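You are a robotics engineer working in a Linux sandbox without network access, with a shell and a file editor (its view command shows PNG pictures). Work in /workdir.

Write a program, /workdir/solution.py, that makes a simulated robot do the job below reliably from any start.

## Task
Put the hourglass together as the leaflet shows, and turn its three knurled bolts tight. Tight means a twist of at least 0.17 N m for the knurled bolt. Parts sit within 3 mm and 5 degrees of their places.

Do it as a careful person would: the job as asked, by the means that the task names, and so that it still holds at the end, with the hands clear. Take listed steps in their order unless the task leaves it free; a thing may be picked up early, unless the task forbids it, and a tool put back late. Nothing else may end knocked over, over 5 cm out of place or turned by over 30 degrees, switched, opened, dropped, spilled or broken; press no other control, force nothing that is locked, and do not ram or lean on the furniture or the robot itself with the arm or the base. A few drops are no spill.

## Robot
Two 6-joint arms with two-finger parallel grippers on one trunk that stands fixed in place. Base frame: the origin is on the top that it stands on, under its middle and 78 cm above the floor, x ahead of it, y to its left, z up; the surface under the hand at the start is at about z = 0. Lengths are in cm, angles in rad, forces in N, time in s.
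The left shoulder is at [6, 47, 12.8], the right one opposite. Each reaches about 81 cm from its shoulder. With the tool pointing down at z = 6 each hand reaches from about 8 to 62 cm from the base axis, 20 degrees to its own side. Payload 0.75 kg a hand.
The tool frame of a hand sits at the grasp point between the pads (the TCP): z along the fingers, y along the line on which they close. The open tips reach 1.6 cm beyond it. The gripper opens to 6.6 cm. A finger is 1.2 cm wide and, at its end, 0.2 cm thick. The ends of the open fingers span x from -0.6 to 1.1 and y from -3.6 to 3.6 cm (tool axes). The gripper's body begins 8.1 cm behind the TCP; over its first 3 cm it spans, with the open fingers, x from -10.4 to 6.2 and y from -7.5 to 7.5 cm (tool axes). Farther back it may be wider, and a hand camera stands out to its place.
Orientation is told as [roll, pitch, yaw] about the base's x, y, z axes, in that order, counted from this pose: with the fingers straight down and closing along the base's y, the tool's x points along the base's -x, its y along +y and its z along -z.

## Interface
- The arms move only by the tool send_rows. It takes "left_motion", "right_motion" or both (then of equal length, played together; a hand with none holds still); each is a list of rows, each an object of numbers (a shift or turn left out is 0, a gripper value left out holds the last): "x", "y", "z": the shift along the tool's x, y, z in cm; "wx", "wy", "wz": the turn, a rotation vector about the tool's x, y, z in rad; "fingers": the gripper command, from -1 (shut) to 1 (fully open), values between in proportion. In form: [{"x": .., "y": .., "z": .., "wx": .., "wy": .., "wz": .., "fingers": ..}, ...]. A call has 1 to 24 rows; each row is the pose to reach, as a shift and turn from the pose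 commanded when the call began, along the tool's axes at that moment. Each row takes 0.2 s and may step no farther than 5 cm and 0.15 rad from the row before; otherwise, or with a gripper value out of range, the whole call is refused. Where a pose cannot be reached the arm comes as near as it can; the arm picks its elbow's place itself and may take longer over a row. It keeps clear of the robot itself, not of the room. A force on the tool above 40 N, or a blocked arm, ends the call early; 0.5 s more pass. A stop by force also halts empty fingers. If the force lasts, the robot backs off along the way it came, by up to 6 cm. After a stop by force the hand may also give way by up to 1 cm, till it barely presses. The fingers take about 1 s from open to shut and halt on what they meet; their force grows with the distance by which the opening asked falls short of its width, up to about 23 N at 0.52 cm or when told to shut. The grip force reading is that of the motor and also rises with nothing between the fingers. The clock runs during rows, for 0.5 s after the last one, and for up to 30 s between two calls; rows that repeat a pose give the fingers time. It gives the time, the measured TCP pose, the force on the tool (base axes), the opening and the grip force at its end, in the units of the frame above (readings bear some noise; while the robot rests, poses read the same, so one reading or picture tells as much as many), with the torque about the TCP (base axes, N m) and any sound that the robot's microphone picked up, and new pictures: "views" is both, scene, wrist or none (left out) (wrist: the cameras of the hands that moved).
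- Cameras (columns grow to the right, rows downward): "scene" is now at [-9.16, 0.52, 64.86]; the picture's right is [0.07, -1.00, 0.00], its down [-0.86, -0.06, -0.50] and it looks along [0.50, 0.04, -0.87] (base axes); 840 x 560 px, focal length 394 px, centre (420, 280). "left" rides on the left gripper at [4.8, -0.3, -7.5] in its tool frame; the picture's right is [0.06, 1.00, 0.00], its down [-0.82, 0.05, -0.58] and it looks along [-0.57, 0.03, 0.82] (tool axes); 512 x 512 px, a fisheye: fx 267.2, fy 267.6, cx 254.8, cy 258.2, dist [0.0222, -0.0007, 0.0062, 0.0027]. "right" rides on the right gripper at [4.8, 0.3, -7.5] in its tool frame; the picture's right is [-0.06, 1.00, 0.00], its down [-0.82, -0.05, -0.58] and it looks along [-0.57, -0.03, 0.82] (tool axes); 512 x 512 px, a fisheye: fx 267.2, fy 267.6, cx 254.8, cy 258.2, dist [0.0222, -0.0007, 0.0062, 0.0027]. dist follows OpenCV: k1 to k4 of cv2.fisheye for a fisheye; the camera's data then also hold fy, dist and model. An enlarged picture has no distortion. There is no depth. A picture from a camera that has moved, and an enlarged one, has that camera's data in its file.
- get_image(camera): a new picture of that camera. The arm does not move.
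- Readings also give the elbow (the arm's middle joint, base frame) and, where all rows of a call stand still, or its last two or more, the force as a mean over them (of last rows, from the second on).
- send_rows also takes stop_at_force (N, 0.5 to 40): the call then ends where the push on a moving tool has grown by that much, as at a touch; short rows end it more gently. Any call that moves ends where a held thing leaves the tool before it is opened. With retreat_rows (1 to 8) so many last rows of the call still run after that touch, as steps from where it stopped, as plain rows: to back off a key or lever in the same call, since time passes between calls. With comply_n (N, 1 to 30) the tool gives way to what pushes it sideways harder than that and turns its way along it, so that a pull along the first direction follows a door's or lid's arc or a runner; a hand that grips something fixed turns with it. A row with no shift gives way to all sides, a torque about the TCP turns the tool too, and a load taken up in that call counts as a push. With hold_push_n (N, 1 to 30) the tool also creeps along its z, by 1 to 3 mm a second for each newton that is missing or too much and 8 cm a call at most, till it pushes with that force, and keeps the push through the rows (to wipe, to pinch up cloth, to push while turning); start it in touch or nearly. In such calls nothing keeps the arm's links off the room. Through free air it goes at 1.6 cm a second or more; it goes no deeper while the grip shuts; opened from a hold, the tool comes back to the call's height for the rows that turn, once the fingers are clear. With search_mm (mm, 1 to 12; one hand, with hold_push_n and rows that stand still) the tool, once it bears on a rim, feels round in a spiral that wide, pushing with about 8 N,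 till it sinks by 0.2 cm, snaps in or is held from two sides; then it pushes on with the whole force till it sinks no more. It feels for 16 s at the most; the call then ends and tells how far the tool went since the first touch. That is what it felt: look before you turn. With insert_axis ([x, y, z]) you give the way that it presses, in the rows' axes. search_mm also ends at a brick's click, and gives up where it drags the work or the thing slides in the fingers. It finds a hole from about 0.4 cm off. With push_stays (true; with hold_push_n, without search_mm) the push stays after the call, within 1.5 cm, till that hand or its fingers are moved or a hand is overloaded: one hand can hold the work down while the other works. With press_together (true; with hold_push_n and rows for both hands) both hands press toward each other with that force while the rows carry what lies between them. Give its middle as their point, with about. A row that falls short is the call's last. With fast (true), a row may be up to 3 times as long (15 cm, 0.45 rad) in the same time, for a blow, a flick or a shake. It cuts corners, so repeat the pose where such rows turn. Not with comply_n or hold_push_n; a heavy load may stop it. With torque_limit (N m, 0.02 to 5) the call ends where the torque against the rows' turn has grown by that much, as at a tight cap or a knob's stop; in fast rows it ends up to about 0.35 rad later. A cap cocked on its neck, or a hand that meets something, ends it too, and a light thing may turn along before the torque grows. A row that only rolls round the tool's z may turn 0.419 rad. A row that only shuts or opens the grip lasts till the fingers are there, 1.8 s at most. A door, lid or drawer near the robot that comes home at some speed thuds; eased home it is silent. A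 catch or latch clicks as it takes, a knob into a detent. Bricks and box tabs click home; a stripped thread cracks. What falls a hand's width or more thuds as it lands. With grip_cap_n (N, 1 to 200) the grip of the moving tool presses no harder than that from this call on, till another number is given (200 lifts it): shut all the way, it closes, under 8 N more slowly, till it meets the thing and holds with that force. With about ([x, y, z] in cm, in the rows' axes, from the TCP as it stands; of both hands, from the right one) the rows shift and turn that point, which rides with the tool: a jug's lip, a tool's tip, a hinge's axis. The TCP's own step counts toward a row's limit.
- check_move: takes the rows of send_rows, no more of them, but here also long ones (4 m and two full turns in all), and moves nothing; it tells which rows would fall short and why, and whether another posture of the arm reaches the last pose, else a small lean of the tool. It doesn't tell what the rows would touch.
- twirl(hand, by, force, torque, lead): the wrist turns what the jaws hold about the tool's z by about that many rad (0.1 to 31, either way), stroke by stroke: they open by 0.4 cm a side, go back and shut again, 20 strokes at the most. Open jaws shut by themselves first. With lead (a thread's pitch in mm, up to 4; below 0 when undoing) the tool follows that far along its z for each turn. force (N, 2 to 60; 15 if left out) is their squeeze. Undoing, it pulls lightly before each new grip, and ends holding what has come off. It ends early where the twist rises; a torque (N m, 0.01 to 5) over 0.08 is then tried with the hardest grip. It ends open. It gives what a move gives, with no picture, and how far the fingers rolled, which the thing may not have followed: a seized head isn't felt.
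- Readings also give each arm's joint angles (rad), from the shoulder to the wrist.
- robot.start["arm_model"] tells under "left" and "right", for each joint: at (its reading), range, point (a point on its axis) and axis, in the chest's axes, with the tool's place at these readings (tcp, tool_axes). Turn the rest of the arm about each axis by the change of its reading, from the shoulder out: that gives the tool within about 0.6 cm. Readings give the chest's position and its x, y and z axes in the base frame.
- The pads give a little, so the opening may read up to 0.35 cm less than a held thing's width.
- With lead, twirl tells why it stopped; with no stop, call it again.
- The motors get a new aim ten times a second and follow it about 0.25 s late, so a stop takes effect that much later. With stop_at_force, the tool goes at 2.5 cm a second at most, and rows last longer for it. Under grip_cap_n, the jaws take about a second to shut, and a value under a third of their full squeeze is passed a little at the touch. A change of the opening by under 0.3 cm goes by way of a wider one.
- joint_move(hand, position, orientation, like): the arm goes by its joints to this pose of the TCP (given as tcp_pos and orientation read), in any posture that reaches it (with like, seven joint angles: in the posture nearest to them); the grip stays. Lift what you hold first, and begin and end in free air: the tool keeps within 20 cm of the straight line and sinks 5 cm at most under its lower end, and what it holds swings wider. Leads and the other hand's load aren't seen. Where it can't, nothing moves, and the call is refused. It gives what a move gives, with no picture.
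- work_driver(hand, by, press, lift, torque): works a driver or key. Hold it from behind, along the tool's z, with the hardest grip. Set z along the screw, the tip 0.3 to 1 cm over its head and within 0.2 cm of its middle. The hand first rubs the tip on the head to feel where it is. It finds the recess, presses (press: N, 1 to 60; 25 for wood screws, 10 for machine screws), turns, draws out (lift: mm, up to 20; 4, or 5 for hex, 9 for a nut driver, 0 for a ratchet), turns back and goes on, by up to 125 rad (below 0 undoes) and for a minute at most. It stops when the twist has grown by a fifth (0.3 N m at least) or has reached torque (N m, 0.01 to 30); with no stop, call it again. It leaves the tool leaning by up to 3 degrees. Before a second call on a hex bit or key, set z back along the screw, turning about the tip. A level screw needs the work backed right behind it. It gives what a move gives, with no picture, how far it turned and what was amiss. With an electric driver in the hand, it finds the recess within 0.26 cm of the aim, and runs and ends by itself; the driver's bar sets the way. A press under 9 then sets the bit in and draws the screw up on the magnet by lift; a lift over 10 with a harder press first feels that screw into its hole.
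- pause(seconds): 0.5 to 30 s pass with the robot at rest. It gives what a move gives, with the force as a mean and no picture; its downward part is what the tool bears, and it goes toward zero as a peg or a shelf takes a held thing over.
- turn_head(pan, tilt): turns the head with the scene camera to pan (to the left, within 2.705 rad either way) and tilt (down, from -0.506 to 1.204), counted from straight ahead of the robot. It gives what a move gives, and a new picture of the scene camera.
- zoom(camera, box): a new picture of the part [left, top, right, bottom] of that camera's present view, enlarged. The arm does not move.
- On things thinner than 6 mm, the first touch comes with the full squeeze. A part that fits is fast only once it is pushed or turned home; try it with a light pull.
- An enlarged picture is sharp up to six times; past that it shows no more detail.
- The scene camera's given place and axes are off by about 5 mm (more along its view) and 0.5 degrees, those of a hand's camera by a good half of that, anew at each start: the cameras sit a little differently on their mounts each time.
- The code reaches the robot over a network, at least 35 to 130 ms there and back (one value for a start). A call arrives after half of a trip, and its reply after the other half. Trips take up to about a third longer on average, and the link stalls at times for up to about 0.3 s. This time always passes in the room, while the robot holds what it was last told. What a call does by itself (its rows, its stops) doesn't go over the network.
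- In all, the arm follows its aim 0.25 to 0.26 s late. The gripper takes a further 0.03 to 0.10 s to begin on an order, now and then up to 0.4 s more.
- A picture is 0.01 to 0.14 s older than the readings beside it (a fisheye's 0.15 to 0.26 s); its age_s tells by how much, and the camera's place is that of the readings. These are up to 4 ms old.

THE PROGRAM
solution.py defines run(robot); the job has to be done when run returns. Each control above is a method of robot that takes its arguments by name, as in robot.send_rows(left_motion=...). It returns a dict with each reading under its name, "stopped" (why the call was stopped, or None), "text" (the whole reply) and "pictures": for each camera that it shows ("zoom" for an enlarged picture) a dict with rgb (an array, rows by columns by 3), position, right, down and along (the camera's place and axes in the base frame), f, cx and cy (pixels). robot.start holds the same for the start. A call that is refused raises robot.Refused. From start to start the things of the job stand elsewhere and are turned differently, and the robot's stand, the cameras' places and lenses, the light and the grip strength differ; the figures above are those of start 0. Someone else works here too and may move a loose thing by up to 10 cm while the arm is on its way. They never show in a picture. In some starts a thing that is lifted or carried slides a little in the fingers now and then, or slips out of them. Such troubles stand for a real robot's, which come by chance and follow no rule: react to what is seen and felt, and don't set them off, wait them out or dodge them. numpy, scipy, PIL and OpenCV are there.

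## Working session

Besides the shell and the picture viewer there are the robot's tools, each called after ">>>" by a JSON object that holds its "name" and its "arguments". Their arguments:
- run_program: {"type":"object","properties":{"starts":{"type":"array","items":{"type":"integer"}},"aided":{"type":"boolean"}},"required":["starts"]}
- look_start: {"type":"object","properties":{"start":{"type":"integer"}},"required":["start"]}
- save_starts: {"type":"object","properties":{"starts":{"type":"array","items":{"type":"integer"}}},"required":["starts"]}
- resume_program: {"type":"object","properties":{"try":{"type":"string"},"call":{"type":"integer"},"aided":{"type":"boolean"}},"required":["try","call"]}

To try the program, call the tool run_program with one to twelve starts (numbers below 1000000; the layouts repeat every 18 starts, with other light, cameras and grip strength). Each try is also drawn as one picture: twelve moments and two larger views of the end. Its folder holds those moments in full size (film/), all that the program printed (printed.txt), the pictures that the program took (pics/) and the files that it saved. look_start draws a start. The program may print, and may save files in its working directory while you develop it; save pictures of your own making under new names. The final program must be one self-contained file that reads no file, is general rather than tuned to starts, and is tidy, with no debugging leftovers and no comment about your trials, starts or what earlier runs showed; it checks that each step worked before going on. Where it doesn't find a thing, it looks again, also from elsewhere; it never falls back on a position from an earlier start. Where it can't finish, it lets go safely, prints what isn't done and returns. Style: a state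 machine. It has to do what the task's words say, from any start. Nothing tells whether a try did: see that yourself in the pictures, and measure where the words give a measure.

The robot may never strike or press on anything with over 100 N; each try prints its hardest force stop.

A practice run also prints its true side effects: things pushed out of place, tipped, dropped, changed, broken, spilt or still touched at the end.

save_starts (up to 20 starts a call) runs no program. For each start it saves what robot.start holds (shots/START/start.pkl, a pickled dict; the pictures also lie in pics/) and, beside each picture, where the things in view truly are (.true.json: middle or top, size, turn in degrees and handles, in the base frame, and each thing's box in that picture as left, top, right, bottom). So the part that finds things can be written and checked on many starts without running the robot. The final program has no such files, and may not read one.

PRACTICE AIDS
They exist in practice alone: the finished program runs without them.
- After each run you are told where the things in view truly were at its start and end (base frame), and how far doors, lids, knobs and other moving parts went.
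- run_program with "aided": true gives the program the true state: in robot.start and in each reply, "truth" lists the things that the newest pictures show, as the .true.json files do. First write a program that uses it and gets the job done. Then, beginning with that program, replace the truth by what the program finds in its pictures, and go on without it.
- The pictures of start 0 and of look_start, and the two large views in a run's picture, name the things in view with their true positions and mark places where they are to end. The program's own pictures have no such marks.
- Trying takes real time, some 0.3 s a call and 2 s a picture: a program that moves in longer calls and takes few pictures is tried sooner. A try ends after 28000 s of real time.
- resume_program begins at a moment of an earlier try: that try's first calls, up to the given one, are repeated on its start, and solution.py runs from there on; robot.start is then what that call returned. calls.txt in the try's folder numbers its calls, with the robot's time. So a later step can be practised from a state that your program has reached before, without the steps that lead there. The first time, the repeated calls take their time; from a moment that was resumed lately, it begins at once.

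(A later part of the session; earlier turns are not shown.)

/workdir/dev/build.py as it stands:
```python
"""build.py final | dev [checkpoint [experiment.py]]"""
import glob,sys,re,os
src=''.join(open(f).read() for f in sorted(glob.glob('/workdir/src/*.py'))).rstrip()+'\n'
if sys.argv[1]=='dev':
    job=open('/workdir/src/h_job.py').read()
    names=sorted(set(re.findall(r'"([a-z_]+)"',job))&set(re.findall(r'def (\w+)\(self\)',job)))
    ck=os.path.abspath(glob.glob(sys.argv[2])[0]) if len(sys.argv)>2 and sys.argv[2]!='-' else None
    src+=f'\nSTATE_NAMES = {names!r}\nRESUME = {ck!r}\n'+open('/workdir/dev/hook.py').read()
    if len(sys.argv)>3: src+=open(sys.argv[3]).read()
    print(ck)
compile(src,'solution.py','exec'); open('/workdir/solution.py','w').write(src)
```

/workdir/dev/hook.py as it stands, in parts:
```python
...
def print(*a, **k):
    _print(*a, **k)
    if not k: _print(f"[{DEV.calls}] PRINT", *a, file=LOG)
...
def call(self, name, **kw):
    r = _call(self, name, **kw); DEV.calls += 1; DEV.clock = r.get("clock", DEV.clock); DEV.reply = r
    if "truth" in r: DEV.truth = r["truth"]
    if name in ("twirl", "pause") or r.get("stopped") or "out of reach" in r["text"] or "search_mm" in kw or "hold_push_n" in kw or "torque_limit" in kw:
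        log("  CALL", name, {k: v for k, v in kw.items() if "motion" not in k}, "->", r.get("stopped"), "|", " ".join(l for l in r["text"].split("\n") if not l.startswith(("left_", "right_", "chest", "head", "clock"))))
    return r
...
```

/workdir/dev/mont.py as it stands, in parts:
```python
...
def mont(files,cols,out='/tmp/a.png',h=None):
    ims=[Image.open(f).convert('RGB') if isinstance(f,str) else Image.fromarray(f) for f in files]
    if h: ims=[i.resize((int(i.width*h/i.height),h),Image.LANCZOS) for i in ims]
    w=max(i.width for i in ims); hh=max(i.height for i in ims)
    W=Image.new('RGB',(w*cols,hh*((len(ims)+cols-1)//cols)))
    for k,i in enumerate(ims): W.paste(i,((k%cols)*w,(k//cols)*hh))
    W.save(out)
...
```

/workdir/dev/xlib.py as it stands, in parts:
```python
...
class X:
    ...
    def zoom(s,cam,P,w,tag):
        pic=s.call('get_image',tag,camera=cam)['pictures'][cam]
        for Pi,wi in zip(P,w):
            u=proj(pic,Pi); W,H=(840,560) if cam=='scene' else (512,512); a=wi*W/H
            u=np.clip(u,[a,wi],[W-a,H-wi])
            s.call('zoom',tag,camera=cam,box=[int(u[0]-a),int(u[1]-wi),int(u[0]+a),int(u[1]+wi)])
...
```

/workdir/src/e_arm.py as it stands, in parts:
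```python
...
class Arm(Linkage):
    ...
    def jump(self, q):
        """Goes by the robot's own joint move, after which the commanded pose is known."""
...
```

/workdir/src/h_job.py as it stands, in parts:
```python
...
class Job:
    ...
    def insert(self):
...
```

```bash
cd /workdir; ls runs/011_start0/pics | tail -5; python3 - <<'E'
import pickle,numpy as np,glob,sys
sys.path.insert(0,'dev'); from mont import mont
from PIL import Image
np.set_printoptions(precision=3,suppress=True,linewidth=170)
fs=sorted(glob.glob('runs/011_start0/pics/*zoom.png'))[-2:]
mont([(255*(np.array(Image.open(f).convert('RGB'))/255.)**(1/1.6)).astype(np.uint8) for f in fs],2)
d=pickle.load(open('runs/011_start0/inch.pkl','rb'))
last=None
for tag,t,aim,q,p,pa,ja,ori,pos in d:
    j=int(tag[1])
    if tag!=last: a0,q0,p0,pa0=aim,q,p,pa; last=tag; print(tag,'off',((aim-q)*1e3).round(0))
    print('  aim %5.1f q'%((aim-a0)[j]*1e3),((q-q0)*1e3).round(1),'p',(p-p0).round(2),'cmd',(pa-pa0).round(2))
E
```

```text
351_zoom.png
352_zoom.json
352_zoom.png
353_zoom.json
353_zoom.png
j4 off [  2. -13. -21.  -1.  11.   3.]
  aim   0.0 q [0. 0. 0. 0. 0. 0.] p [0. 0. 0.] cmd [0. 0. 0.]
  aim   1.0 q [ 0.  -0.3  0.9 -0.  -0.6 -0. ] p [ 0.    0.   -0.01] cmd [-0.02 -0.03 -0.01]
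  aim   2.0 q [ -0.1   1.  -21.6   0.1  20.6   0.1] p [-0.15 -0.24  0.52] cmd [-0.04 -0.06 -0.02]
  aim   3.0 q [ -0.3   1.7 -23.1   0.2  21.4  -0.1] p [-0.14 -0.24  0.53] cmd [-0.06 -0.09 -0.02]
  aim   4.0 q [ -0.7   3.4 -22.2   0.1  20.8  -0.5] p [-0.12 -0.24  0.42] cmd [-0.08 -0.12 -0.03]
  aim   5.0 q [ -1.3  -0.5 -10.1   2.3  13.7  -0.8] p [-0.16 -0.23  0.26] cmd [-0.09 -0.14 -0.04]
  aim   6.0 q [ -1.2   1.2 -12.3   2.1  16.2  -0.8] p [-0.18 -0.26  0.23] cmd [-0.11 -0.17 -0.05]
  aim   7.0 q [ -1.1   0.1 -10.    2.1  15.1  -0.8] p [-0.19 -0.27  0.22] cmd [-0.13 -0.2  -0.06]
  aim   8.0 q [ -1.    1.2 -12.7   2.   16.6  -0.6] p [-0.19 -0.26  0.24] cmd [-0.15 -0.23 -0.07]
  aim   9.0 q [ -1.3   1.4 -13.3   2.2  17.1  -0.9] p [-0.18 -0.27  0.25] cmd [-0.17 -0.26 -0.07]
  aim  10.0 q [ -0.9   0.5 -10.8   1.8  18.4  -0.7] p [-0.24 -0.35  0.2 ] cmd [-0.19 -0.29 -0.08]
  aim  11.0 q [ -0.9   0.8 -11.7   1.8  19.   -0.7] p [-0.24 -0.35  0.21] cmd [-0.21 -0.32 -0.09]
  aim  12.0 q [ -0.9   1.2 -12.6   1.8  19.6  -0.7] p [-0.24 -0.35  0.22] cmd [-0.23 -0.35 -0.1 ]
  aim  13.0 q [-1.3  2.  -7.5  1.6 17.6 -1.2] p [-0.23 -0.39  0.02] cmd [-0.24 -0.38 -0.11]
  aim  12.0 q [-1.3  1.4 -5.7  1.6 16.4 -1.2] p [-0.23 -0.39  0.  ] cmd [-0.23 -0.35 -0.1 ]
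  aim  11.0 q [-1.9  0.9 -4.1  3.1 15.5  0.3] p [-0.26 -0.37 -0.02] cmd [-0.21 -0.32 -0.09]
  aim  10.0 q [-1.9  0.5 -3.2  3.1 14.9  0.3] p [-0.26 -0.37 -0.03] cmd [-0.19 -0.29 -0.08]
  aim   9.0 q [ -0.9   3.6 -17.    1.5  24.6  -0.7] p [-0.27 -0.41  0.21] cmd [-0.17 -0.26 -0.07]
  aim   8.0 q [ -0.8   3.  -19.8   1.7  25.9  -0.5] p [-0.28 -0.4   0.32] cmd [-0.15 -0.23 -0.07]
  aim   7.0 q [ -0.7   3.5 -20.6   1.6  26.2  -0.4] p [-0.28 -0.39  0.32] cmd [-0.13 -0.2  -0.06]
  aim   6.0 q [ -0.6   3.7 -20.5   1.6  25.9  -0.3] p [-0.28 -0.38  0.31] cmd [-0.11 -0.17 -0.05]
  aim   5.0 q [ -0.3   3.2 -20.5   1.5  26.4  -0.1] p [-0.3  -0.39  0.33] cmd [-0.09 -0.14 -0.04]
  aim   4.0 q [-0.5  1.3 -6.9  2.   8.7 -0.2] p [-0.12 -0.11  0.1 ] cmd [-0.08 -0.12 -0.03]
  aim   3.0 q [-0.5  1.  -6.   2.   8.1 -0.2] p [-0.12 -0.11  0.09] cmd [-0.06 -0.09 -0.02]
  aim   2.0 q [-0.5  1.  -6.   2.   8.1 -0.2] p [-0.12 -0.11  0.09] cmd [-0.04 -0.06 -0.02]
  aim   1.0 q [-0.5  1.  -6.   2.   8.1 -0.2] p [-0.12 -0.11  0.09] cmd [-0.02 -0.03 -0.01]
  aim   0.0 q [-0.5  1.3 -6.9  2.   8.7 -0.2] p [-0.12 -0.11  0.1 ] cmd [0. 0. 0.]
  aim  -1.0 q [ -0.9   2.8 -14.7   2.2  14.1  -0.4] p [-0.12 -0.13  0.25] cmd [0.02 0.03 0.01]
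j3 off [  3. -16.  -6.  -2.  -5.   3.]
  aim   0.0 q [0. 0. 0. 0. 0. 0.] p [0. 0. 0.] cmd [0. 0. 0.]
  aim   1.0 q [ 0.2  0.4 -1.4 -0.1  1.   0.2] p [-0.01 -0.    0.02] cmd [-0.03  0.02 -0.  ]
  aim   2.0 q [ 0.9 -1.5  1.8  0.2 -2.3 -0. ] p [-0.02  0.06  0.03] cmd [-0.06  0.04  0.  ]
  aim   3.0 q [ 0.9 -1.5  1.8  0.2 -2.3 -0. ] p [-0.02  0.06  0.03] cmd [-0.09  0.06  0.  ]
  aim   4.0 q [ 4.5 -0.1  1.2 -1.2 -3.1  3.1] p [-0.12  0.18 -0.01] cmd [-0.11  0.07  0.  ]
  aim   5.0 q [ 4.7  2.1 -1.8 -1.4 -0.3  3.2] p [-0.14  0.16 -0.04] cmd [-0.14  0.09  0.  ]
  aim   6.0 q [ 5.5  0.8  3.5  2.2 -6.1  2.5] p [-0.22  0.32 -0.11] cmd [-0.17  0.11  0.  ]
  aim   7.0 q [ 4.7 -0.2  5.9  3.7 -7.3  3.9] p [-0.25  0.32 -0.13] cmd [-0.2   0.13  0.  ]
  aim   8.0 q [ 4.6  2.1  2.3  3.6 -4.1  3.8] p [-0.26  0.3  -0.15] cmd [-0.23  0.15  0.  ]
  aim   9.0 q [ 2.7  2.4  2.3  4.  -4.3  3. ] p [-0.18  0.26 -0.16] cmd [-0.26  0.17  0.  ]
  aim  10.0 q [ 2.7  2.4  2.3  4.  -4.3  3. ] p [-0.18  0.26 -0.16] cmd [-0.28  0.18  0.  ]
  aim  11.0 q [ 2.6  1.5  4.   4.  -5.2  2.8] p [-0.18  0.25 -0.17] cmd [-0.31  0.2   0.  ]
  aim  10.0 q [ 2.8  0.9  5.5  4.  -6.   3. ] p [-0.19  0.25 -0.18] cmd [-0.28  0.18  0.  ]
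  aim   9.0 q [ 2.8  0.5  6.4  4.  -6.6  3. ] p [-0.19  0.25 -0.19] cmd [-0.26  0.17  0.  ]
  aim   8.0 q [ 2.8  0.5  6.4  4.  -6.6  3. ] p [-0.19  0.25 -0.19] cmd [-0.23  0.15  0.  ]
  aim   7.0 q [ 3.   2.2 -0.9  3.9 -1.   3.2] p [-0.22  0.22 -0.07] cmd [-0.2   0.13  0.  ]
  aim   6.0 q [ 2.8  1.3 -0.   4.1 -2.9  3.2] p [-0.19  0.25 -0.04] cmd [-0.17  0.11  0.  ]
  aim   5.0 q [ 2.8  2.  -1.9  4.1 -1.7  3.2] p [-0.19  0.25 -0.02] cmd [-0.14  0.09  0.  ]
  aim   4.0 q [ 2.6  2.3 -2.5  4.2 -1.5  3. ] p [-0.18  0.25 -0.02] cmd [-0.11  0.07  0.  ]
  aim   3.0 q [ 1.3  1.7  0.1  2.7 -3.6  1.5] p [-0.06  0.2  -0.06] cmd [-0.09  0.06  0.  ]
  aim   2.0 q [ 1.3  1.3  1.1  2.7 -4.2  1.5] p [-0.06  0.2  -0.07] cmd [-0.06  0.04  0.  ]
  aim   1.0 q [ 1.3  1.   2.   2.7 -4.8  1.5] p [-0.06  0.2  -0.08] cmd [-0.03  0.02 -0.  ]
  aim   0.0 q [ 1.5  0.3  3.5  2.6 -5.6  1.7] p [-0.07  0.2  -0.09] cmd [0. 0. 0.]
  aim  -1.0 q [ 1.7  1.7  0.4  1.7 -1.   0.9] p [-0.1   0.11 -0.09] cmd [ 0.03 -0.02  0.  ]
j5 off [  1. -18.  -5.  -5.  -5.   4.]
  aim   0.0 q [0. 0. 0. 0. 0. 0.] p [0. 0. 0.] cmd [0. 0. 0.]
  aim   2.0 q [-0.  -0.   8.4 -1.8 -9.4  4.3] p [ 0.12  0.11 -0.21] cmd [-0.01  0.01 -0.  ]
  aim   4.0 q [ 0.5 -0.   8.  -2.8 -9.1  6.5] p [ 0.11  0.11 -0.2 ] cmd [-0.02  0.01 -0.  ]
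  aim   6.0 q [ 0.2  0.3  7.1 -1.9 -8.4  4.5] p [ 0.11  0.11 -0.19] cmd [-0.03  0.02 -0.  ]
  aim   8.0 q [ 0.2  0.3  7.1 -1.9 -8.4  4.5] p [ 0.11  0.11 -0.19] cmd [-0.04  0.03 -0.  ]
  aim  10.0 q [ 0.4  0.7  6.2 -2.4 -7.9  5.5] p [ 0.11  0.11 -0.18] cmd [-0.05  0.03 -0.  ]
  aim  12.0 q [-1.1 -0.3  7.1 -2.  -5.7 11.6] p [ 0.07  0.02 -0.18] cmd [-0.07  0.04 -0.  ]
  aim  14.0 q [-2.2 -2.5  8.   0.7 -7.3 10.9] p [ 0.06  0.05 -0.09] cmd [-0.08  0.04 -0.  ]
  aim  16.0 q [ -0.4  -3.3  14.8  -2.9 -11.4  18.6] p [ 0.04  0.07 -0.25] cmd [-0.09  0.05 -0.  ]
  aim  18.0 q [  0.1  -3.4  15.5  -3.4 -11.9  19.9] p [ 0.03  0.08 -0.26] cmd [-0.1   0.06 -0.  ]
  aim  16.0 q [ -0.1  -2.4  13.1  -3.4 -10.6  19.7] p [ 0.04  0.08 -0.24] cmd [-0.09  0.05 -0.  ]
  aim  14.0 q [ 0.   0.3  2.5 -3.3 -3.7 19.9] p [ 0.03  0.07 -0.07] cmd [-0.08  0.04 -0.  ]
  aim  12.0 q [-0.  -1.7  5.6 -3.2 -6.7 19.9] p [ 0.04  0.1  -0.05] cmd [-0.07  0.04 -0.  ]
  aim  10.0 q [ 0.6 -3.   7.2 -4.9 -4.2 13.7] p [ 0.03 -0.04 -0.06] cmd [-0.05  0.03 -0.  ]
  aim   8.0 q [ 0.3 -0.2 -3.3 -4.4  2.4 12.7] p [ 0.03 -0.05  0.1 ] cmd [-0.04  0.03 -0.  ]
  aim   6.0 q [ 0.5  0.2 -4.6 -4.5  3.4 12.9] p [ 0.02 -0.05  0.12] cmd [-0.03  0.02 -0.  ]
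  aim   4.0 q [ 0.5  0.2 -4.6 -4.5  3.4 12.9] p [ 0.02 -0.05  0.12] cmd [-0.02  0.01 -0.  ]
  aim   2.0 q [ 0.5 -0.5 -2.7 -4.5  2.2 12.9] p [ 0.02 -0.05  0.1 ] cmd [-0.01  0.01 -0.  ]
  aim   0.0 q [ 0.1 -1.1 -1.1 -3.9  0.9  4.2] p [ 0.07 -0.07  0.08] cmd [0. 0. 0.]
  aim  -2.0 q [-0.3 -0.3 -4.6 -3.   3.7  2.2] p [ 0.06 -0.09  0.14] cmd [ 0.01 -0.01  0.  ]
j0 off [  2. -18.  -0.  -2.  -9.   0.]
  aim   0.0 q [0. 0. 0. 0. 0. 0.] p [0. 0. 0.] cmd [0. 0. 0.]
  aim   1.0 q [ 0.9 -0.1 -2.3 -2.2  0.2  0.6] p [0.04 0.01 0.08] cmd [-0.04  0.03  0.  ]
  aim   2.0 q [ 2.   1.3 -5.3 -2.3  1.9  0.7] p [0.   0.05 0.1 ] cmd [-0.08  0.05  0.  ]
  aim   3.0 q [ 3.6  1.  -4.6 -2.   0.4  0.4] p [-0.05  0.13  0.1 ] cmd [-0.12  0.08  0.  ]
  aim   4.0 q [ 3.8  2.2 -6.  -2.2  1.7  0.5] p [-0.06  0.12  0.08] cmd [-0.17  0.11  0.  ]
  aim   5.0 q [ 3.6 -0.2  4.3 -2.2 -4.2  0.2] p [-0.05  0.11 -0.1 ] cmd [-0.21  0.14  0.  ]
  aim   6.0 q [ 6.7  0.3  4.1 -3.4 -4.6  2.9] p [-0.15  0.2  -0.12] cmd [-0.25  0.16  0.  ]
  aim   7.0 q [  6.9   1.1  16.2  -2.4 -15.5  -2.5] p [-0.08  0.32 -0.48] cmd [-0.29  0.19  0.  ]
  aim   8.0 q [ 10.3  -0.3  20.8  -4.  -17.8  -1.4] p [-0.2   0.37 -0.55] cmd [-0.33  0.22  0.  ]
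  aim   9.0 q [ 10.5  -1.   22.3  -4.1 -18.6  -1.3] p [-0.21  0.37 -0.56] cmd [-0.37  0.24  0.  ]
  aim  10.0 q [ 13.3  -2.4  24.9  -4.  -19.8  -1.4] p [-0.34  0.43 -0.57] cmd [-0.42  0.27  0.  ]
  aim  11.0 q [ 13.5  -3.   26.3  -4.1 -20.6  -1.3] p [-0.35  0.43 -0.58] cmd [-0.46  0.3   0.  ]
  aim  12.0 q [ 13.7  -3.7  27.7  -4.2 -21.4  -1.1] p [-0.36  0.43 -0.59] cmd [-0.5   0.32  0.  ]
  aim  13.0 q [ 15.   -1.4  18.5  -4.  -12.4  -1.7] p [-0.47  0.37 -0.46] cmd [-0.54  0.35  0.  ]
  aim  12.0 q [ 15.   -1.1  17.6  -4.  -11.9  -1.7] p [-0.47  0.37 -0.45] cmd [-0.5   0.32  0.  ]
  aim  11.0 q [ 15.   -0.4  15.8  -4.  -10.7  -1.7] p [-0.47  0.37 -0.43] cmd [-0.46  0.3   0.  ]
  aim  10.0 q [ 14.9  -0.6  15.7  -4.  -10.4  -1.8] p [-0.47  0.36 -0.42] cmd [-0.42  0.27  0.  ]
  aim   9.0 q [ 14.2  -0.3  15.3  -4.5 -10.3  -0.6] p [-0.43  0.34 -0.42] cmd [-0.37  0.24  0.  ]
  aim   8.0 q [ 13.5  -2.9  19.2  -4.8 -13.6   0.6] p [-0.39  0.34 -0.4 ] cmd [-0.33  0.22  0.  ]
  aim   7.0 q [ 13.6  -1.7  13.8  -4.8 -10.4   0.7] p [-0.39  0.34 -0.3 ] cmd [-0.29  0.19  0.  ]
  aim   6.0 q [11.3 -0.9  7.3 -4.8 -6.7 -1.3] p [-0.28  0.29 -0.15] cmd [-0.25  0.16  0.  ]
  aim   5.0 q [10.8 -0.7  7.  -4.6 -6.7 -1.8] p [-0.26  0.28 -0.15] cmd [-0.21  0.14  0.  ]
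  aim   4.0 q [10.2 -1.1  7.6 -4.3 -6.9 -2.4] p [-0.24  0.26 -0.15] cmd [-0.17  0.11  0.  ]
  aim   3.0 q [ 5.8  0.2  4.7 -1.1 -4.9  2.4] p [-0.18  0.21 -0.13] cmd [-0.12  0.08  0.  ]
  aim   2.0 q [ 5.6  0.5  4.2 -1.  -4.7  2.2] p [-0.17  0.21 -0.13] cmd [-0.08  0.05  0.  ]
  aim   1.0 q [ 4.2 -1.9  9.3 -1.2 -7.4  2.7] p [-0.12  0.15 -0.16] cmd [-0.04  0.03  0.  ]
  aim  -0.0 q [ 4.  -1.9  9.7 -1.1 -7.8  2.5] p [-0.11  0.15 -0.17] cmd [0. 0. 0.]
  aim  -1.0 q [ 0.7 -2.3  9.9  1.7 -7.4  0.8] p [-0.06  0.09 -0.16] cmd [ 0.04 -0.03  0.  ]
j2 off [  1. -16.  -8.  -4.  -1.  -0.]
  aim   0.0 q [0. 0. 0. 0. 0. 0.] p [0. 0. 0.] cmd [0. 0. 0.]
  aim   2.0 q [ 0.5 -0.8  1.7 -5.  -1.2  1.7] p [ 0.11 -0.07 -0.01] cmd [-0.02 -0.03 -0.07]
  aim   4.0 q [ 0.6  0.3  6.3 -4.4 -4.9 -0.2] p [ 0.13 -0.03 -0.19] cmd [-0.04 -0.06 -0.14]
  aim   6.0 q [ 0.9  2.1  2.5 -5.7  4.1  1.7] p [ 0.02 -0.23 -0.22] cmd [-0.06 -0.1  -0.2 ]
  aim   8.0 q [ 0.8 -0.2  6.5 -5.6  0.4  1.6] p [ 0.04 -0.2  -0.21] cmd [-0.08 -0.13 -0.27]
  aim  10.0 q [ 0.3 -0.3  7.3 -4.  -0.3  0.4] p [ 0.02 -0.18 -0.23] cmd [-0.1  -0.16 -0.34]
  aim  12.0 q [ 0.3  1.7  4.3 -4.2  2.8  0.5] p [ 0.01 -0.21 -0.25] cmd [-0.13 -0.19 -0.41]
  aim  14.0 q [ 0.2  0.9  5.5 -3.7  5.4  1.2] p [-0.07 -0.31 -0.27] cmd [-0.15 -0.23 -0.47]
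  aim  16.0 q [ 0.7  1.4 11.4 -4.   1.   1.6] p [-0.06 -0.26 -0.46] cmd [-0.17 -0.26 -0.54]
  aim  18.0 q [-0.2  0.8 22.1 -3.9 -6.1  0.6] p [-0.01 -0.27 -0.73] cmd [-0.19 -0.29 -0.61]
  aim  20.0 q [ -0.6   0.3  28.8  -2.9 -10.3   0.2] p [-0.02 -0.26 -0.9 ] cmd [-0.21 -0.32 -0.68]
  aim  22.0 q [-0.2  0.6 19.1 -3.4  4.2  0.5] p [-0.19 -0.51 -0.69] cmd [-0.23 -0.36 -0.74]
  aim  20.0 q [-0.4 -0.3 23.6 -2.1 -2.3  0.6] p [-0.14 -0.38 -0.75] cmd [-0.21 -0.32 -0.68]
  aim  18.0 q [-0.4  0.  22.7 -2.1 -1.8  0.6] p [-0.14 -0.38 -0.74] cmd [-0.19 -0.29 -0.61]
  aim  16.0 q [-0.2  0.3 21.4 -2.2 -0.8  0.8] p [-0.15 -0.38 -0.72] cmd [-0.17 -0.26 -0.54]
  aim  14.0 q [-0.4  0.6 20.1 -2.  -1.7  0.7] p [-0.12 -0.33 -0.68] cmd [-0.15 -0.23 -0.47]
  aim  12.0 q [-0.9 -0.  10.8 -2.3  1.1  0.4] p [-0.04 -0.28 -0.37] cmd [-0.13 -0.19 -0.41]
  aim  10.0 q [-1.1  0.9  8.5 -2.2  2.5  0.3] p [-0.03 -0.28 -0.35] cmd [-0.1  -0.16 -0.34]
  aim   8.0 q [-0.2 -0.2 13.8 -3.3 -5.8  0.9] p [ 0.05 -0.13 -0.41] cmd [-0.08 -0.13 -0.27]
  aim   6.0 q [-0.2 -0.6 14.7 -3.3 -6.3  0.9] p [ 0.05 -0.13 -0.42] cmd [-0.06 -0.1  -0.2 ]
  aim   4.0 q [-0.3 -1.4 16.4 -3.2 -7.2  0.8] p [ 0.05 -0.14 -0.43] cmd [-0.04 -0.06 -0.14]
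  aim   2.0 q [-0.3 -0.7 14.6 -3.2 -6.   0.8] p [ 0.05 -0.14 -0.41] cmd [-0.02 -0.03 -0.07]
  aim   0.0 q [-0.8  1.1 -1.6 -2.6  2.3  0.7] p [ 0.08 -0.1  -0.02] cmd [0. 0. 0.]
  aim  -2.0 q [ -0.2   4.3 -22.3  -1.7  14.8  -0.1] p [ 0.03 -0.08  0.42] cmd [0.02 0.03 0.07]
j1 off [  1. -20.   3.   2.  -8.   0.]
  aim   0.0 q [0. 0. 0. 0. 0. 0.] p [0. 0. 0.] cmd [0. 0. 0.]
  aim  -4.0 q [ 0.6 -0.1  6.4 -0.2 -6.3  0.5] p [ 0.03  0.09 -0.16] cmd [-0.02 -0.03  0.2 ]
  aim  -8.0 q [ 0.6 -0.5  8.3 -0.4 -5.8  0.4] p [ 0.    0.04 -0.21] cmd [-0.03 -0.05  0.4 ]
  aim -12.0 q [ 0.9  1.6  5.5  1.4 -2.9  0.9] p [-0.08  0.06 -0.24] cmd [-0.05 -0.08  0.59]
  aim -16.0 q [ 0.4 -1.2 11.3  1.7 -8.   0.5] p [-0.04  0.09 -0.26] cmd [-0.07 -0.11  0.79]
  aim -20.0 q [ 1.9 -0.8 10.  -0.9 -7.2  1.5] p [-0.04  0.08 -0.24] cmd [-0.09 -0.14  0.99]
  aim -24.0 q [ 1.2 -1.   8.9  1.3 -3.8  1.1] p [-0.12  0.02 -0.22] cmd [-0.11 -0.16  1.19]
  aim -28.0 q [ 0.9 -2.5  7.   1.4 -0.4  0.9] p [-0.16 -0.06 -0.11] cmd [-0.13 -0.19  1.39]
  aim -32.0 q [  1.  -24.8  32.7   0.5 -19.8   1.2] p [-0.13 -0.06  0.28] cmd [-0.15 -0.22  1.58]
  aim -36.0 q [  1.7 -24.7  20.9   0.2  -8.2   1.9] p [-0.25 -0.19  0.58] cmd [-0.17 -0.26  1.78]
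  aim -40.0 q [  1.4 -24.6  19.7   0.5 -10.1   1.7] p [-0.19 -0.12  0.63] cmd [-0.19 -0.29  1.98]
  aim -44.0 q [  1.7 -27.1  20.6   0.4  -8.4   2. ] p [-0.25 -0.19  0.71] cmd [-0.21 -0.32  2.17]
  aim -40.0 q [  1.5 -28.5  21.5   0.6 -10.    1.9] p [-0.24 -0.17  0.76] cmd [-0.19 -0.29  1.98]
  aim -36.0 q [  1.5 -26.8  23.2   0.8 -16.4   1.9] p [-0.13  0.    0.67] cmd [-0.17 -0.26  1.78]
  aim -32.0 q [ -1.3 -27.   18.7   5.6 -11.4   1. ] p [-0.2  -0.06  0.79] cmd [-0.15 -0.22  1.58]
  aim -28.0 q [ -1.1 -26.   14.7   5.7  -5.4   0.2] p [-0.27 -0.16  0.83] cmd [-0.13 -0.19  1.39]
  aim -24.0 q [ -1.2 -27.4  16.6   6.   -9.9   0.3] p [-0.22 -0.06  0.87] cmd [-0.11 -0.16  1.19]
  aim -20.0 q [ -0.  -27.2  15.8   1.4  -7.5   0.7] p [-0.17 -0.17  0.87] cmd [-0.09 -0.14  0.99]
  aim -16.0 q [  1.2 -25.9  19.1   0.8 -13.2  -0.1] p [-0.12 -0.03  0.74] cmd [-0.07 -0.11  0.79]
  aim -12.0 q [  1.8 -26.3  19.4  -0.6 -12.2   0.3] p [-0.14 -0.07  0.74] cmd [-0.05 -0.08  0.59]
  aim  -8.0 q [  1.8 -20.9  15.3  -0.   -6.4   0.1] p [-0.19 -0.14  0.57] cmd [-0.03 -0.05  0.4 ]
  aim  -4.0 q [  1.9 -20.   14.5  -0.   -7.5   0.2] p [-0.17 -0.08  0.56] cmd [-0.02 -0.03  0.2 ]
  aim   0.0 q [  1.5 -14.   15.9   2.6  -6.8  -0. ] p [-0.23 -0.05  0.21] cmd [0. 0. 0.]
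  aim   4.0 q [  1.5 -11.2  12.3   2.8  -9.    0.1] p [-0.14  0.09  0.21] cmd [ 0.02  0.03 -0.2 ]
```

View /tmp/a.png

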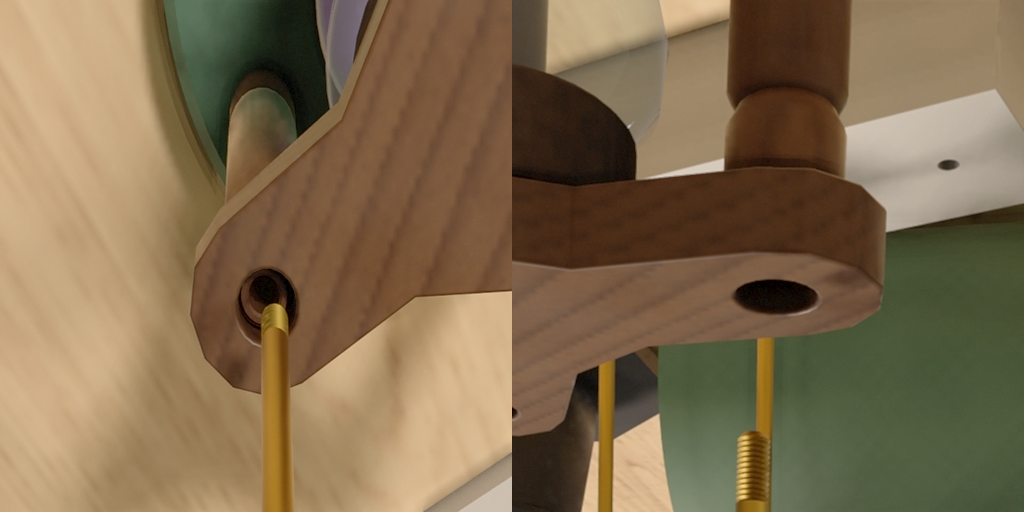

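```bash
cd /workdir && python3 - <<'E'
import pickle,numpy as np,glob,sys
np.set_printoptions(precision=3,suppress=True,linewidth=170)
d=pickle.load(open('runs/011_start0/inch.pkl','rb'))
J=[0,1,3,4,5,6]
tag,t,a0,q0,p0,pa0,ja0,ori0,pos0=d[0]
print(q0,ja0,ori0,pos0)
for tag,t,aim,q,p,pa,ja,ori,pos in d[:28]+d[72:90]:
    print('%.1f'%t,((aim-a0)*1e3).round(0),'q',((q-q0)*1e3).round(0),'ja',((np.array(ja)-ja0)[J]*1e3).round(0),'ori',((np.array(ori)-ori0)*1e3).round(0),(np.array(pos)-pos0).round(2))
E
grep -n "def send" -A16 src/e_arm.py | head -5; sed -n 1,5p runs/011_start0/calls.txt; cat dev/x_fric.py
```

```text
[ 0.991  0.351  0.708  0.01   1.692 -0.074] [0.99, 0.353, 0.0, 0.705, 0.01, 1.693, -0.075] [-0.021, -0.391, 1.072] [33.08, -5.31, 35.14]
469.2 [0. 0. 0. 0. 0. 0.] q [0. 0. 0. 0. 0. 0.] ja [0. 0. 0. 0. 0. 0.] ori [0. 0. 0.] [0. 0. 0.]
470.4 [0. 0. 0. 0. 1. 0.] q [ 0. -0.  1. -0. -1. -0.] ja [0. 0. 0. 0. 0. 0.] ori [0. 0. 0.] [ 0.    0.   -0.01]
471.5 [0. 0. 0. 0. 2. 0.] q [ -0.   1. -22.   0.  21.   0.] ja [  0.   1. -21.   0.  21.   0.] ori [0. 0. 0.] [-0.15 -0.24  0.52]
472.7 [0. 0. 0. 0. 3. 0.] q [ -0.   2. -23.   0.  21.  -0.] ja [  0.   1. -23.   0.  21.   0.] ori [0. 0. 0.] [-0.14 -0.24  0.53]
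473.9 [0. 0. 0. 0. 4. 0.] q [ -1.   3. -22.   0.  21.  -0.] ja [  0.   1. -19.   0.  19.   0.] ori [0. 2. 0.] [-0.1  -0.21  0.42]
475.1 [0. 0. 0. 0. 5. 0.] q [ -1.  -0. -10.   2.  14.  -1.] ja [  0.   1. -14.   0.  16.   0.] ori [2. 3. 0.] [-0.11 -0.2   0.26]
476.3 [0. 0. 0. 0. 6. 0.] q [ -1.   1. -12.   2.  16.  -1.] ja [  0.   1. -12.   0.  16.   0.] ori [2. 5. 0.] [-0.11 -0.2   0.23]
477.5 [0. 0. 0. 0. 7. 0.] q [ -1.   0. -10.   2.  15.  -1.] ja [  0.   1. -12.   0.  17.   0.] ori [2. 5. 0.] [-0.12 -0.21  0.22]
478.7 [0. 0. 0. 0. 8. 0.] q [ -1.   1. -13.   2.  17.  -1.] ja [  0.   1. -14.   0.  17.   0.] ori [2. 5. 0.] [-0.12 -0.2   0.24]
479.9 [0. 0. 0. 0. 9. 0.] q [ -1.   1. -13.   2.  17.  -1.] ja [  0.   1. -14.   0.  17.   0.] ori [2. 5. 0.] [-0.11 -0.21  0.25]
481.1 [ 0.  0.  0.  0. 10.  0.] q [ -1.   0. -11.   2.  18.  -1.] ja [  0.   1. -14.   0.  19.   0.] ori [2. 8. 0.] [-0.15 -0.25  0.2 ]
482.3 [ 0.  0.  0.  0. 11.  0.] q [ -1.   1. -12.   2.  19.  -1.] ja [  0.   1. -14.   2.  21.   0.] ori [2. 8. 0.] [-0.15 -0.25  0.21]
483.5 [ 0.  0.  0.  0. 12.  0.] q [ -1.   1. -13.   2.  20.  -1.] ja [  0.   3. -14.   2.  21.   0.] ori [2. 8. 0.] [-0.15 -0.25  0.22]
484.7 [ 0.  0.  0.  0. 13.  0.] q [-1.  2. -8.  2. 18. -1.] ja [ 0.  1. -7.  2. 17.  0.] ori [ 2. 12.  0.] [-0.11 -0.23  0.02]
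485.9 [ 0.  0.  0.  0. 12.  0.] q [-1.  1. -6.  2. 16. -1.] ja [ 0.  1. -5.  2. 17.  0.] ori [ 2. 12.  0.] [-0.11 -0.23  0.  ]
487.1 [ 0.  0.  0.  0. 11.  0.] q [-2.  1. -4.  3. 16.  0.] ja [ 0.  1. -5.  2. 17.  0.] ori [ 4. 12. -2.] [-0.11 -0.23 -0.02]
488.2 [ 0.  0.  0.  0. 10.  0.] q [-2.  1. -3.  3. 15.  0.] ja [ 0.  1. -5.  2. 17.  0.] ori [ 4. 12. -2.] [-0.11 -0.23 -0.03]
489.4 [0. 0. 0. 0. 9. 0.] q [ -1.   4. -17.   2.  25.  -1.] ja [  0.   1. -14.   2.  23.   0.] ori [ 2. 11.  0.] [-0.16 -0.27  0.21]
490.6 [0. 0. 0. 0. 8. 0.] q [ -1.   3. -20.   2.  26.  -1.] ja [  0.   3. -17.   2.  24.   0.] ori [2. 9. 0.] [-0.18 -0.29  0.32]
491.8 [0. 0. 0. 0. 7. 0.] q [ -1.   4. -21.   2.  26.  -0.] ja [  0.   3. -17.   2.  24.   0.] ori [2. 9. 0.] [-0.18 -0.28  0.32]
493.0 [0. 0. 0. 0. 6. 0.] q [ -1.   4. -20.   2.  26.  -0.] ja [  0.   3. -17.   2.  24.   0.] ori [2. 9. 0.] [-0.18 -0.27  0.31]
494.2 [0. 0. 0. 0. 5. 0.] q [ -0.   3. -20.   1.  26.  -0.] ja [  0.   3. -19.   2.  26.   0.] ori [2. 9. 0.] [-0.2  -0.28  0.33]
495.4 [0. 0. 0. 0. 4. 0.] q [-0.  1. -7.  2.  9. -0.] ja [ 0.  3. -9.  2. 10.  0.] ori [2. 3. 0.] [-0.07 -0.08  0.1 ]
496.6 [0. 0. 0. 0. 3. 0.] q [-0.  1. -6.  2.  8. -0.] ja [ 0.  3. -9.  2. 10.  0.] ori [2. 3. 0.] [-0.07 -0.08  0.09]
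497.8 [0. 0. 0. 0. 2. 0.] q [-0.  1. -6.  2.  8. -0.] ja [ 0.  3. -9.  2. 10.  0.] ori [2. 3. 0.] [-0.07 -0.08  0.09]
499.0 [0. 0. 0. 0. 1. 0.] q [-0.  1. -6.  2.  8. -0.] ja [ 0.  3. -9.  2. 10.  0.] ori [2. 3. 0.] [-0.07 -0.08  0.09]
500.2 [0. 0. 0. 0. 0. 0.] q [-0.  1. -7.  2.  9. -0.] ja [ 0.  3. -9.  2. 10.  0.] ori [2. 3. 0.] [-0.07 -0.08  0.1 ]
501.4 [ 0.  0.  0.  0. -1.  0.] q [ -1.   3. -15.   2.  14.  -0.] ja [  0.   3. -16.   2.  14.   0.] ori [2. 2. 0.] [-0.08 -0.12  0.25]
555.2 [ 1.  0.  0.  0. -1.  0.] q [  0.   5. -21.   1.  18.   3.] ja [  1.   5. -19.   0.  17.   3.] ori [ 2.  2. -2.] [-0.12 -0.11  0.33]
556.4 [ 2.  0.  0.  0. -1.  0.] q [  1.   5. -23.  -1.  19.   3.] ja [  1.   5. -23.   0.  19.   3.] ori [ 0.  0. -2.] [-0.12 -0.11  0.41]
557.6 [ 3.  0.  0.  0. -1.  0.] q [  2.   6. -26.  -1.  20.   3.] ja [  3.   5. -24.  -1.  19.   3.] ori [ 0.  0. -1.] [-0.16 -0.07  0.43]
558.8 [ 4.  0.  0.  0. -1.  0.] q [  4.   6. -25.  -1.  19.   3.] ja [  5.   5. -23.  -1.  17.   3.] ori [ 0. -1.  1.] [-0.22 -0.01  0.43]
560.0 [ 5.  0.  0.  0. -1.  0.] q [  4.   7. -27.  -1.  20.   3.] ja [  5.   5. -23.  -1.  17.   3.] ori [0. 0. 1.] [-0.22  0.    0.41]
561.2 [ 6.  0.  0.  0. -1.  0.] q [  4.   4. -17.  -1.  14.   3.] ja [  5.   5. -17.  -1.  14.   3.] ori [0. 2. 1.] [-0.2   0.01  0.23]
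562.4 [ 7.  0.  0.  0. -1.  0.] q [  7.   5. -17.  -2.  14.   5.] ja [  8.   5. -17.  -3.  14.   5.] ori [0. 2. 1.] [-0.3   0.1   0.21]
563.6 [ 8.  0.  0.  0. -1.  0.] q [ 7.  6. -5. -1.  3. -0.] ja [ 8.  5. -2. -3.  0.  2.] ori [-1.  4.  7.] [-0.23  0.26 -0.15]
564.8 [ 9.  0.  0.  0. -1.  0.] q [11.  4. -0. -3.  1.  1.] ja [12.  5.  0. -3.  0.  2.] ori [-2.  5.  9.] [-0.35  0.33 -0.22]
566.0 [10.  0.  0.  0. -1.  0.] q [11.  4.  1. -3. -0.  1.] ja [12.  3.  2. -3.  0.  2.] ori [-2.  5.  9.] [-0.36  0.33 -0.23]
567.2 [11.  0.  0.  0. -1.  0.] q [14.  2.  4. -3. -2.  1.] ja [14.  3.  2. -3.  0.  2.] ori [-2.  5. 12.] [-0.49  0.39 -0.24]
568.4 [12.  0.  0.  0. -1.  0.] q [14.  2.  5. -3. -2.  1.] ja [15.  3.  4. -3. -2.  2.] ori [-2.  5. 12.] [-0.5   0.39 -0.25]
569.6 [13.  0.  0.  0. -1.  0.] q [14.  1.  7. -3. -3.  1.] ja [15.  3.  4. -3. -2.  2.] ori [-2.  5. 12.] [-0.51  0.39 -0.26]
570.8 [14.  0.  0.  0. -1.  0.] q [15.  3. -2. -3.  6.  1.] ja [17.  3. -2. -3.  5.  2.] ori [-2.  7. 14.] [-0.61  0.36 -0.13]
572.0 [13.  0.  0.  0. -1.  0.] q [15.  4. -3. -3.  6.  1.] ja [17.  3. -2. -3.  5.  2.] ori [-2.  7. 14.] [-0.61  0.36 -0.12]
573.2 [12.  0.  0.  0. -1.  0.] q [15.  4. -5. -3.  8.  1.] ja [17.  3. -2. -3.  5.  2.] ori [-2.  7. 14.] [-0.61  0.36 -0.1 ]
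574.4 [11.  0.  0.  0. -1.  0.] q [15.  4. -5. -3.  8.  1.] ja [17.  3. -2. -3.  5.  2.] ori [-2.  7. 14.] [-0.61  0.35 -0.09]
575.5 [10.  0.  0.  0. -1.  0.] q [15.  4. -6. -4.  8.  2.] ja [15.  3. -2. -3.  5.  2.] ori [-2.  7. 12.] [-0.57  0.33 -0.09]
169:    def send(self, aims, gap=None):
170-        """Commands these joint angles, one a row, and the fingers' gap."""
171-        steps = [self.aim]
172-        for aim in aims:
173-            step = untwist(inverse(self.forward(steps[-1])) @ self.forward(aim))
1 1.8 s joint_move
2 3.4 s joint_move
3 4.5 s turn_head
4 4.7 s get_image
5 4.8 s zoom

def _run(robot):
    w = World(robot); data = []
    for arm in w.arms: arm.jump(arm.home)
    def go(aims, hold=2, tag=""):
        kw = {}
        for arm, aim in zip(w.arms, aims):
            back = inverse(arm.forward(arm.aim)); n = int(np.abs(aim - arm.aim).sum() / 0.11) + 1
            seq = list(np.linspace(arm.aim, aim, n + 1)[1:]) + [aim] * hold
            kw[arm.side + "_motion"] = [dict(zip(("x", "y", "z", "wx", "wy", "wz"), untwist(back @ arm.forward(a)).tolist())) for a in seq]
        r = w.link.call("send_rows", **kw)
        for arm, aim in zip(w.arms, aims): arm.aim = aim
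        data.append((tag, r["clock"], [a.aim.copy() for a in w.arms], [a.q.copy() for a in w.arms], [a.force for a in w.arms]))
    A = np.array([16, 48, 28, 16, 20, 16]) * 1e-3; rng = np.random.default_rng(1)
    for r_, z, pitch in ((22, 22, .2), (32, 21, .3), (42, 21, .3), (52, 21, .45), (62, 22, .7), (50, 32, .55)):
        a = w.arms[1]; az = 0.25
        q0 = a.solve(pose(a.shoulder * [1, 1, 0] + [r_ * math.cos(az), r_ * math.sin(az), z], tool_axes(az + .3, pitch)))
        mid = (a.aim + q0) / 2; go([mid, mid], 0, "big"); go([q0 - 2 * A] * 2, 2, "big"); go([q0 + A] * 2, 2, "big")
        go([q0 + A] * 2, 2, "hold"); go([q0 + A] * 2, 10, "hold")
        for s in list(np.linspace(1, -1, 9)[1:]) + list(np.linspace(-1, 1, 9)[1:]): go([q0 + s * A] * 2, 2, "stair")
        for i in range(10):
            d = A * rng.uniform(-1, 1, 6); go([q0 + d] * 2, 2, "rand")
    pickle.dump(data, open("fric.pkl", "wb"))
```

```bash
cd /workdir && cat > dev/x_jump.py <<'E'

def experiment(job):
    w, arm = job.world, job.arm; data = []
    def go(rows, tag, **k):
        r = w.link.call("send_rows", right_motion=rows, **k) if rows else w.link.call("pause", seconds=1)
        data.append((tag, r["clock"], r["right_joint angles"], r["right_orientation"], r["right_tcp_pos"], r["right_ft_force"], r["right_grasp_force"]))
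    go([{"z": -2}] * 3, "up")
    for i in range(10): go([{}] * 3, "zero")
    for i in range(8): go(None, "pause")
    for i in range(12): go([{"y": 0.03}] * 3, "y")
    for i in range(12): go([{"x": 0.03}] * 3, "x")
    for i in range(12): go([{"wy": 1e-3}] * 3, "wy")
    for i in range(12): go([{"wz": 1e-3}] * 3, "wz")
    for i in range(12): go([{"x": -0.015}, {"x": -0.03}, {"x": -0.03}], "xramp")
    for i in range(12): go([{"x": 0.03}], "x1")
    for i in range(12): go([{"x": -0.03}] * 8, "x8")
    for i in range(12): go([{"x": 0.03}] * 3, "xstop", stop_at_force=20)
    for i in range(12): go([{"x": -0.03}] * 3, "xfast", fast=True)
    pickle.dump(data, open("jump.pkl", "wb"))
E
python3 dev/build.py dev 'runs/009_start0/ck/0310_align.pkl' dev/x_jump.py
```

```text
/workdir/runs/009_start0/ck/0310_align.pkl
```

>>> {"name": "resume_program", "arguments": {"try": "009_start0", "call": 310}}

```text
start 0: the program ran to its end; ended at 627 s after 127 calls; force stops 0; side effects: hourglass bolt2 is still touched; picture: runs/012_start0/film.png
truly, at the start (base frame, cm): hourglass base middle [28.3, -5.4, 1.3], turned -87.0 degrees; dark cork ring middle [8.9, 7.6, 0.9], turned -57.0 degrees; dark cork ring middle [38.9, 26.8, 0.9], turned -47.0 degrees; sand glass middle [16.8, 27.3, 5.6], turned -3.0 degrees; walnut pillar middle [28.7, 18.1, 8.2], turned -86.0 degrees; walnut pillar middle [34.6, 18.5, 8.2], turned -86.0 degrees; walnut pillar middle [40.6, 18.9, 8.2], turned -86.0 degrees; three-armed top plate middle [45.0, -10.7, 0.6], turned -49.0 degrees; knurled bolt middle [21.6, -27.3, 8.5], turned -74.0 degrees; knurled bolt middle [27.3, -25.7, 8.5], turned -74.0 degrees; knurled bolt middle [33.1, -24.1, 8.5], turned -74.0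 degrees; bolt block middle [27.2, -25.7, 2.0], turned -74.0 degrees; peg board middle [34.9, 14.5, 2.0], turned -86.0 degrees; rolled green yoga mat middle [52.5, -38.8, 6.1], its own corners [[83.0, -35.7, 5.6], [22.0, -35.7, 5.5], [22.0, -50.2, 6.1], [83.0, -50.2, 6.2]], 11% lying open; leaflet middle [67.4, -4.1, 13.3], turned -82.0 degrees
truly, at the end (base frame, cm): hourglass base middle [28.3, -5.4, 1.3], turned -87.0 degrees; dark cork ring middle [28.3, -5.5, 2.6], turned -40.0 degrees; dark cork ring middle [28.2, -5.5, 13.3], turned 45.0 degrees; sand glass middle [28.3, -5.5, 8.0], turned -1.0 degrees; walnut pillar middle [32.9, -5.2, 8.4], turned -40.0 degrees; walnut pillar middle [25.8, -1.6, 8.4], turned -99.0 degrees; walnut pillar middle [26.1, -9.5, 8.4], turned -171.0 degrees; three-armed top plate middle [27.6, -4.4, 14.8], turned 33.0 degrees; knurled bolt middle [21.6, -27.3, 8.5], turned -74.0 degrees; knurled bolt middle [27.3, -25.7, 8.5], turned -74.0 degrees; knurled bolt middle [31.9, -6.0, 27.3], turned -57.0 degrees; peg board middle [34.9, 14.5, 2.0], turned -86.0 degrees; leaflet middle [67.4, -4.1, 13.3], turned -82.0 degrees; bolt block middle [27.2, -25.7, 2.0], turned -74.0 degrees
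calls 437 clock 627.2 cpu 0
```

```bash
cd /workdir; cat > /tmp/j.py <<'E'
import pickle,numpy as np,glob,sys
np.set_printoptions(precision=3,suppress=True,linewidth=200)
d=pickle.load(open(sorted(glob.glob('runs/*/jump.pkl'))[-1],'rb'))
J=[0,1,3,4,5,6]; import itertools
p0=np.array(d[0][4]); j0=np.array(d[0][2]); o0=np.array(d[0][3])
for tag,g in itertools.groupby(d,lambda r:r[0]):
    g=list(g); P=np.array([r[4] for r in g])-p0; Q=(np.array([r[2] for r in g])-j0)[:,J]*1e3; O=(np.array([r[3] for r in g])-o0)*1e3
    print(tag, 'dt %.2f'%((g[-1][1]-g[0][1])/max(1,len(g)-1)))
    for n,v in (('x',P[:,0]*100),('y',P[:,1]*100),('z',P[:,2]*100),('q2',Q[:,1]),('q3',Q[:,2]),('pit',O[:,1])): print('   %3s'%n,' '.join('%4.0f'%a for a in v))
E
python3 /tmp/j.py
```

```text
up dt 0.00
     x    0
     y    0
     z    0
    q2    0
    q3    0
   pit    0
zero dt 1.19
     x    0    0   -1   -1   -1    0    0    0    0    1
     y    0    1    0    1    1    1    2    2    2    2
     z    3    5    8    9    9    8    7    6    5    4
    q2    2    2    2    2    2    2    2    2    2    2
    q3   -2   -4   -4   -5   -5   -4   -4   -4   -4   -4
   pit    0    0   -2   -2   -2   -2   -2    0    0    0
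pause dt 1.59
     x    1    2    2    3    3    3    3    4
     y    2    5    5    5    5    5    5    6
     z    3    1    0   -1   -2   -3   -3   -4
    q2    2    2    2    3    3    3    3    3
    q3   -4   -4   -4   -4   -4   -4   -4   -4
   pit    0    0    0    0    0    0    0    0
y dt 1.19
     x    4    4    4    1    1    1   -5   -6   -6   -8  -13  -18
     y    6    6    6    8    9    9   13   13   14   13   16   20
     z   -4   -4   -4   -4   -4   -5  -14  -15  -15  -14  -13  -14
    q2    3    3    3    3    3    3    3    3    3    3    3    3
    q3   -4   -4   -4   -4   -4   -4    0    0    0    0    0    0
   pit    0    2    2    0    0    2    2    4    4    4    4    4
x dt 1.19
     x  -20  -20  -20  -20  -20  -18  -18  -21  -21  -16  -17  -17
     y   18   19   19   19   18   23   23   21   21   26   25   28
     z  -14  -19  -19  -19  -19  -30  -32  -45  -46  -76  -77 -101
    q2    3    3    3    3    3    3    3    2    2    2    2    0
    q3    0    2    2    2    2    7    7   12   12   24   24   33
   pit    4    4    4    4    4    5    5    9    9   14   14   18
wy dt 1.19
     x  -18  -19  -19  -20  -20  -35  -35  -35  -35  -36  -36  -36
     y   28   27   27   25   24   -3   -3   -3   -3   -6   -6   -6
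     z -101 -101 -118 -115 -112  -62  -59  -58  -57  -38  -38  -39
    q2    0    0   -2   -2   -2   -2   -2   -2   -2   -2   -2   -2
    q3   35   35   42   42   40   21   21   19   19   12   14   14
   pit   18   18   21   21   19   23   21   21   21   18   18   18
wz dt 1.19
     x  -35  -35  -35  -35  -35  -36  -36  -36  -38  -38  -37  -37
     y   -6   -5   -5   -5   -5   -4   -5   -5   -5   -5   -5   -5
     z  -38  -36  -34  -34  -34  -34  -33  -33  -29  -29  -29  -28
    q2   -2   -2   -2   -2   -2   -2   -2   -2   -2   -2   -2   -2
    q3   14   12   12   12   12   12   12   12   12   12   12   12
   pit   18   16   16   16   16   16   16   16   16   16   16   16
xramp dt 1.21
     x  -37  -37  -36  -36  -37  -32  -33  -32  -33  -32  -32  -32
     y   -6   -9   -8   -8  -10   -5   -6   -6   -6   -6   -5   -4
     z  -28  -23  -22  -22   13   21   21   20   22   23   24   24
    q2   -2   -2   -2   -2    0    5    5    5    5    7    7    7
    q3   12    9    9    7   -7  -18  -18  -18  -19  -21  -21  -21
   pit   16   16   14   14    9    9   11   11   11    9    9    9
x1 dt 0.79
     x  -31  -31  -30  -30  -29  -29  -29  -29  -28  -28  -28  -28
     y   -4   -4   -4   -3   -3   -1   -1    2    4    2    2    2
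     z   24   24   24   23   23    2   -2  -23  -27  -27  -28  -29
    q2    7    7    7    7    7    7    7    7    7    7    7    7
    q3  -21  -23  -23  -23  -23  -16  -16   -7   -5   -5   -4   -4
   pit    9    9    9    9    9   13   14   18   18   18   18   18
x8 dt 2.19
     x  -29  -28  -28  -28  -29  -29  -29  -31  -31  -36  -36  -35
     y    2    3    3    3    0    0    1    2    3    0    1    2
     z  -32  -35  -36  -36  -19  -16  -15  -11   -8   24   27   28
    q2    7    7    7    7    7    7    7    7    7    9    9    9
    q3   -2   -2   -2   -2   -7   -9   -9  -11  -12  -25  -26  -28
   pit   20   20   20   20   16   16   16   14   14   11    9    9
xstop dt 1.19
     x  -35  -35  -35  -34  -34  -30  -29  -28  -23  -23  -23  -23
     y    3    3    4    3    3   10    9   10    9    8    8    8
     z   28   28   27    8    6   -5  -38  -40  -38  -39  -40  -42
    q2   10   10   10   10   10   10   10   10    9    9    9    9
    q3  -28  -28  -28  -23  -21  -16   -5   -5   -4   -4   -4   -2
   pit    9    9    9   13   14   14   19   19   19   19   21   21
xfast dt 1.19
     x  -24  -25  -25  -25  -24  -25  -24  -26  -23  -23  -24  -23
     y    7    5    5    5    5    5    5    5    6    6    4    5
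     z  -43  -43  -41  -39  -37  -17  -14  -11   -6   -4    8   10
    q2    9    9    9    9    9    9    9    9   10   10   10   10
    q3   -2   -2   -2   -4   -4  -11  -12  -12  -16  -18  -23  -23
   pit   21   23   21   21   21   16   16   14   12   12    9    9
```

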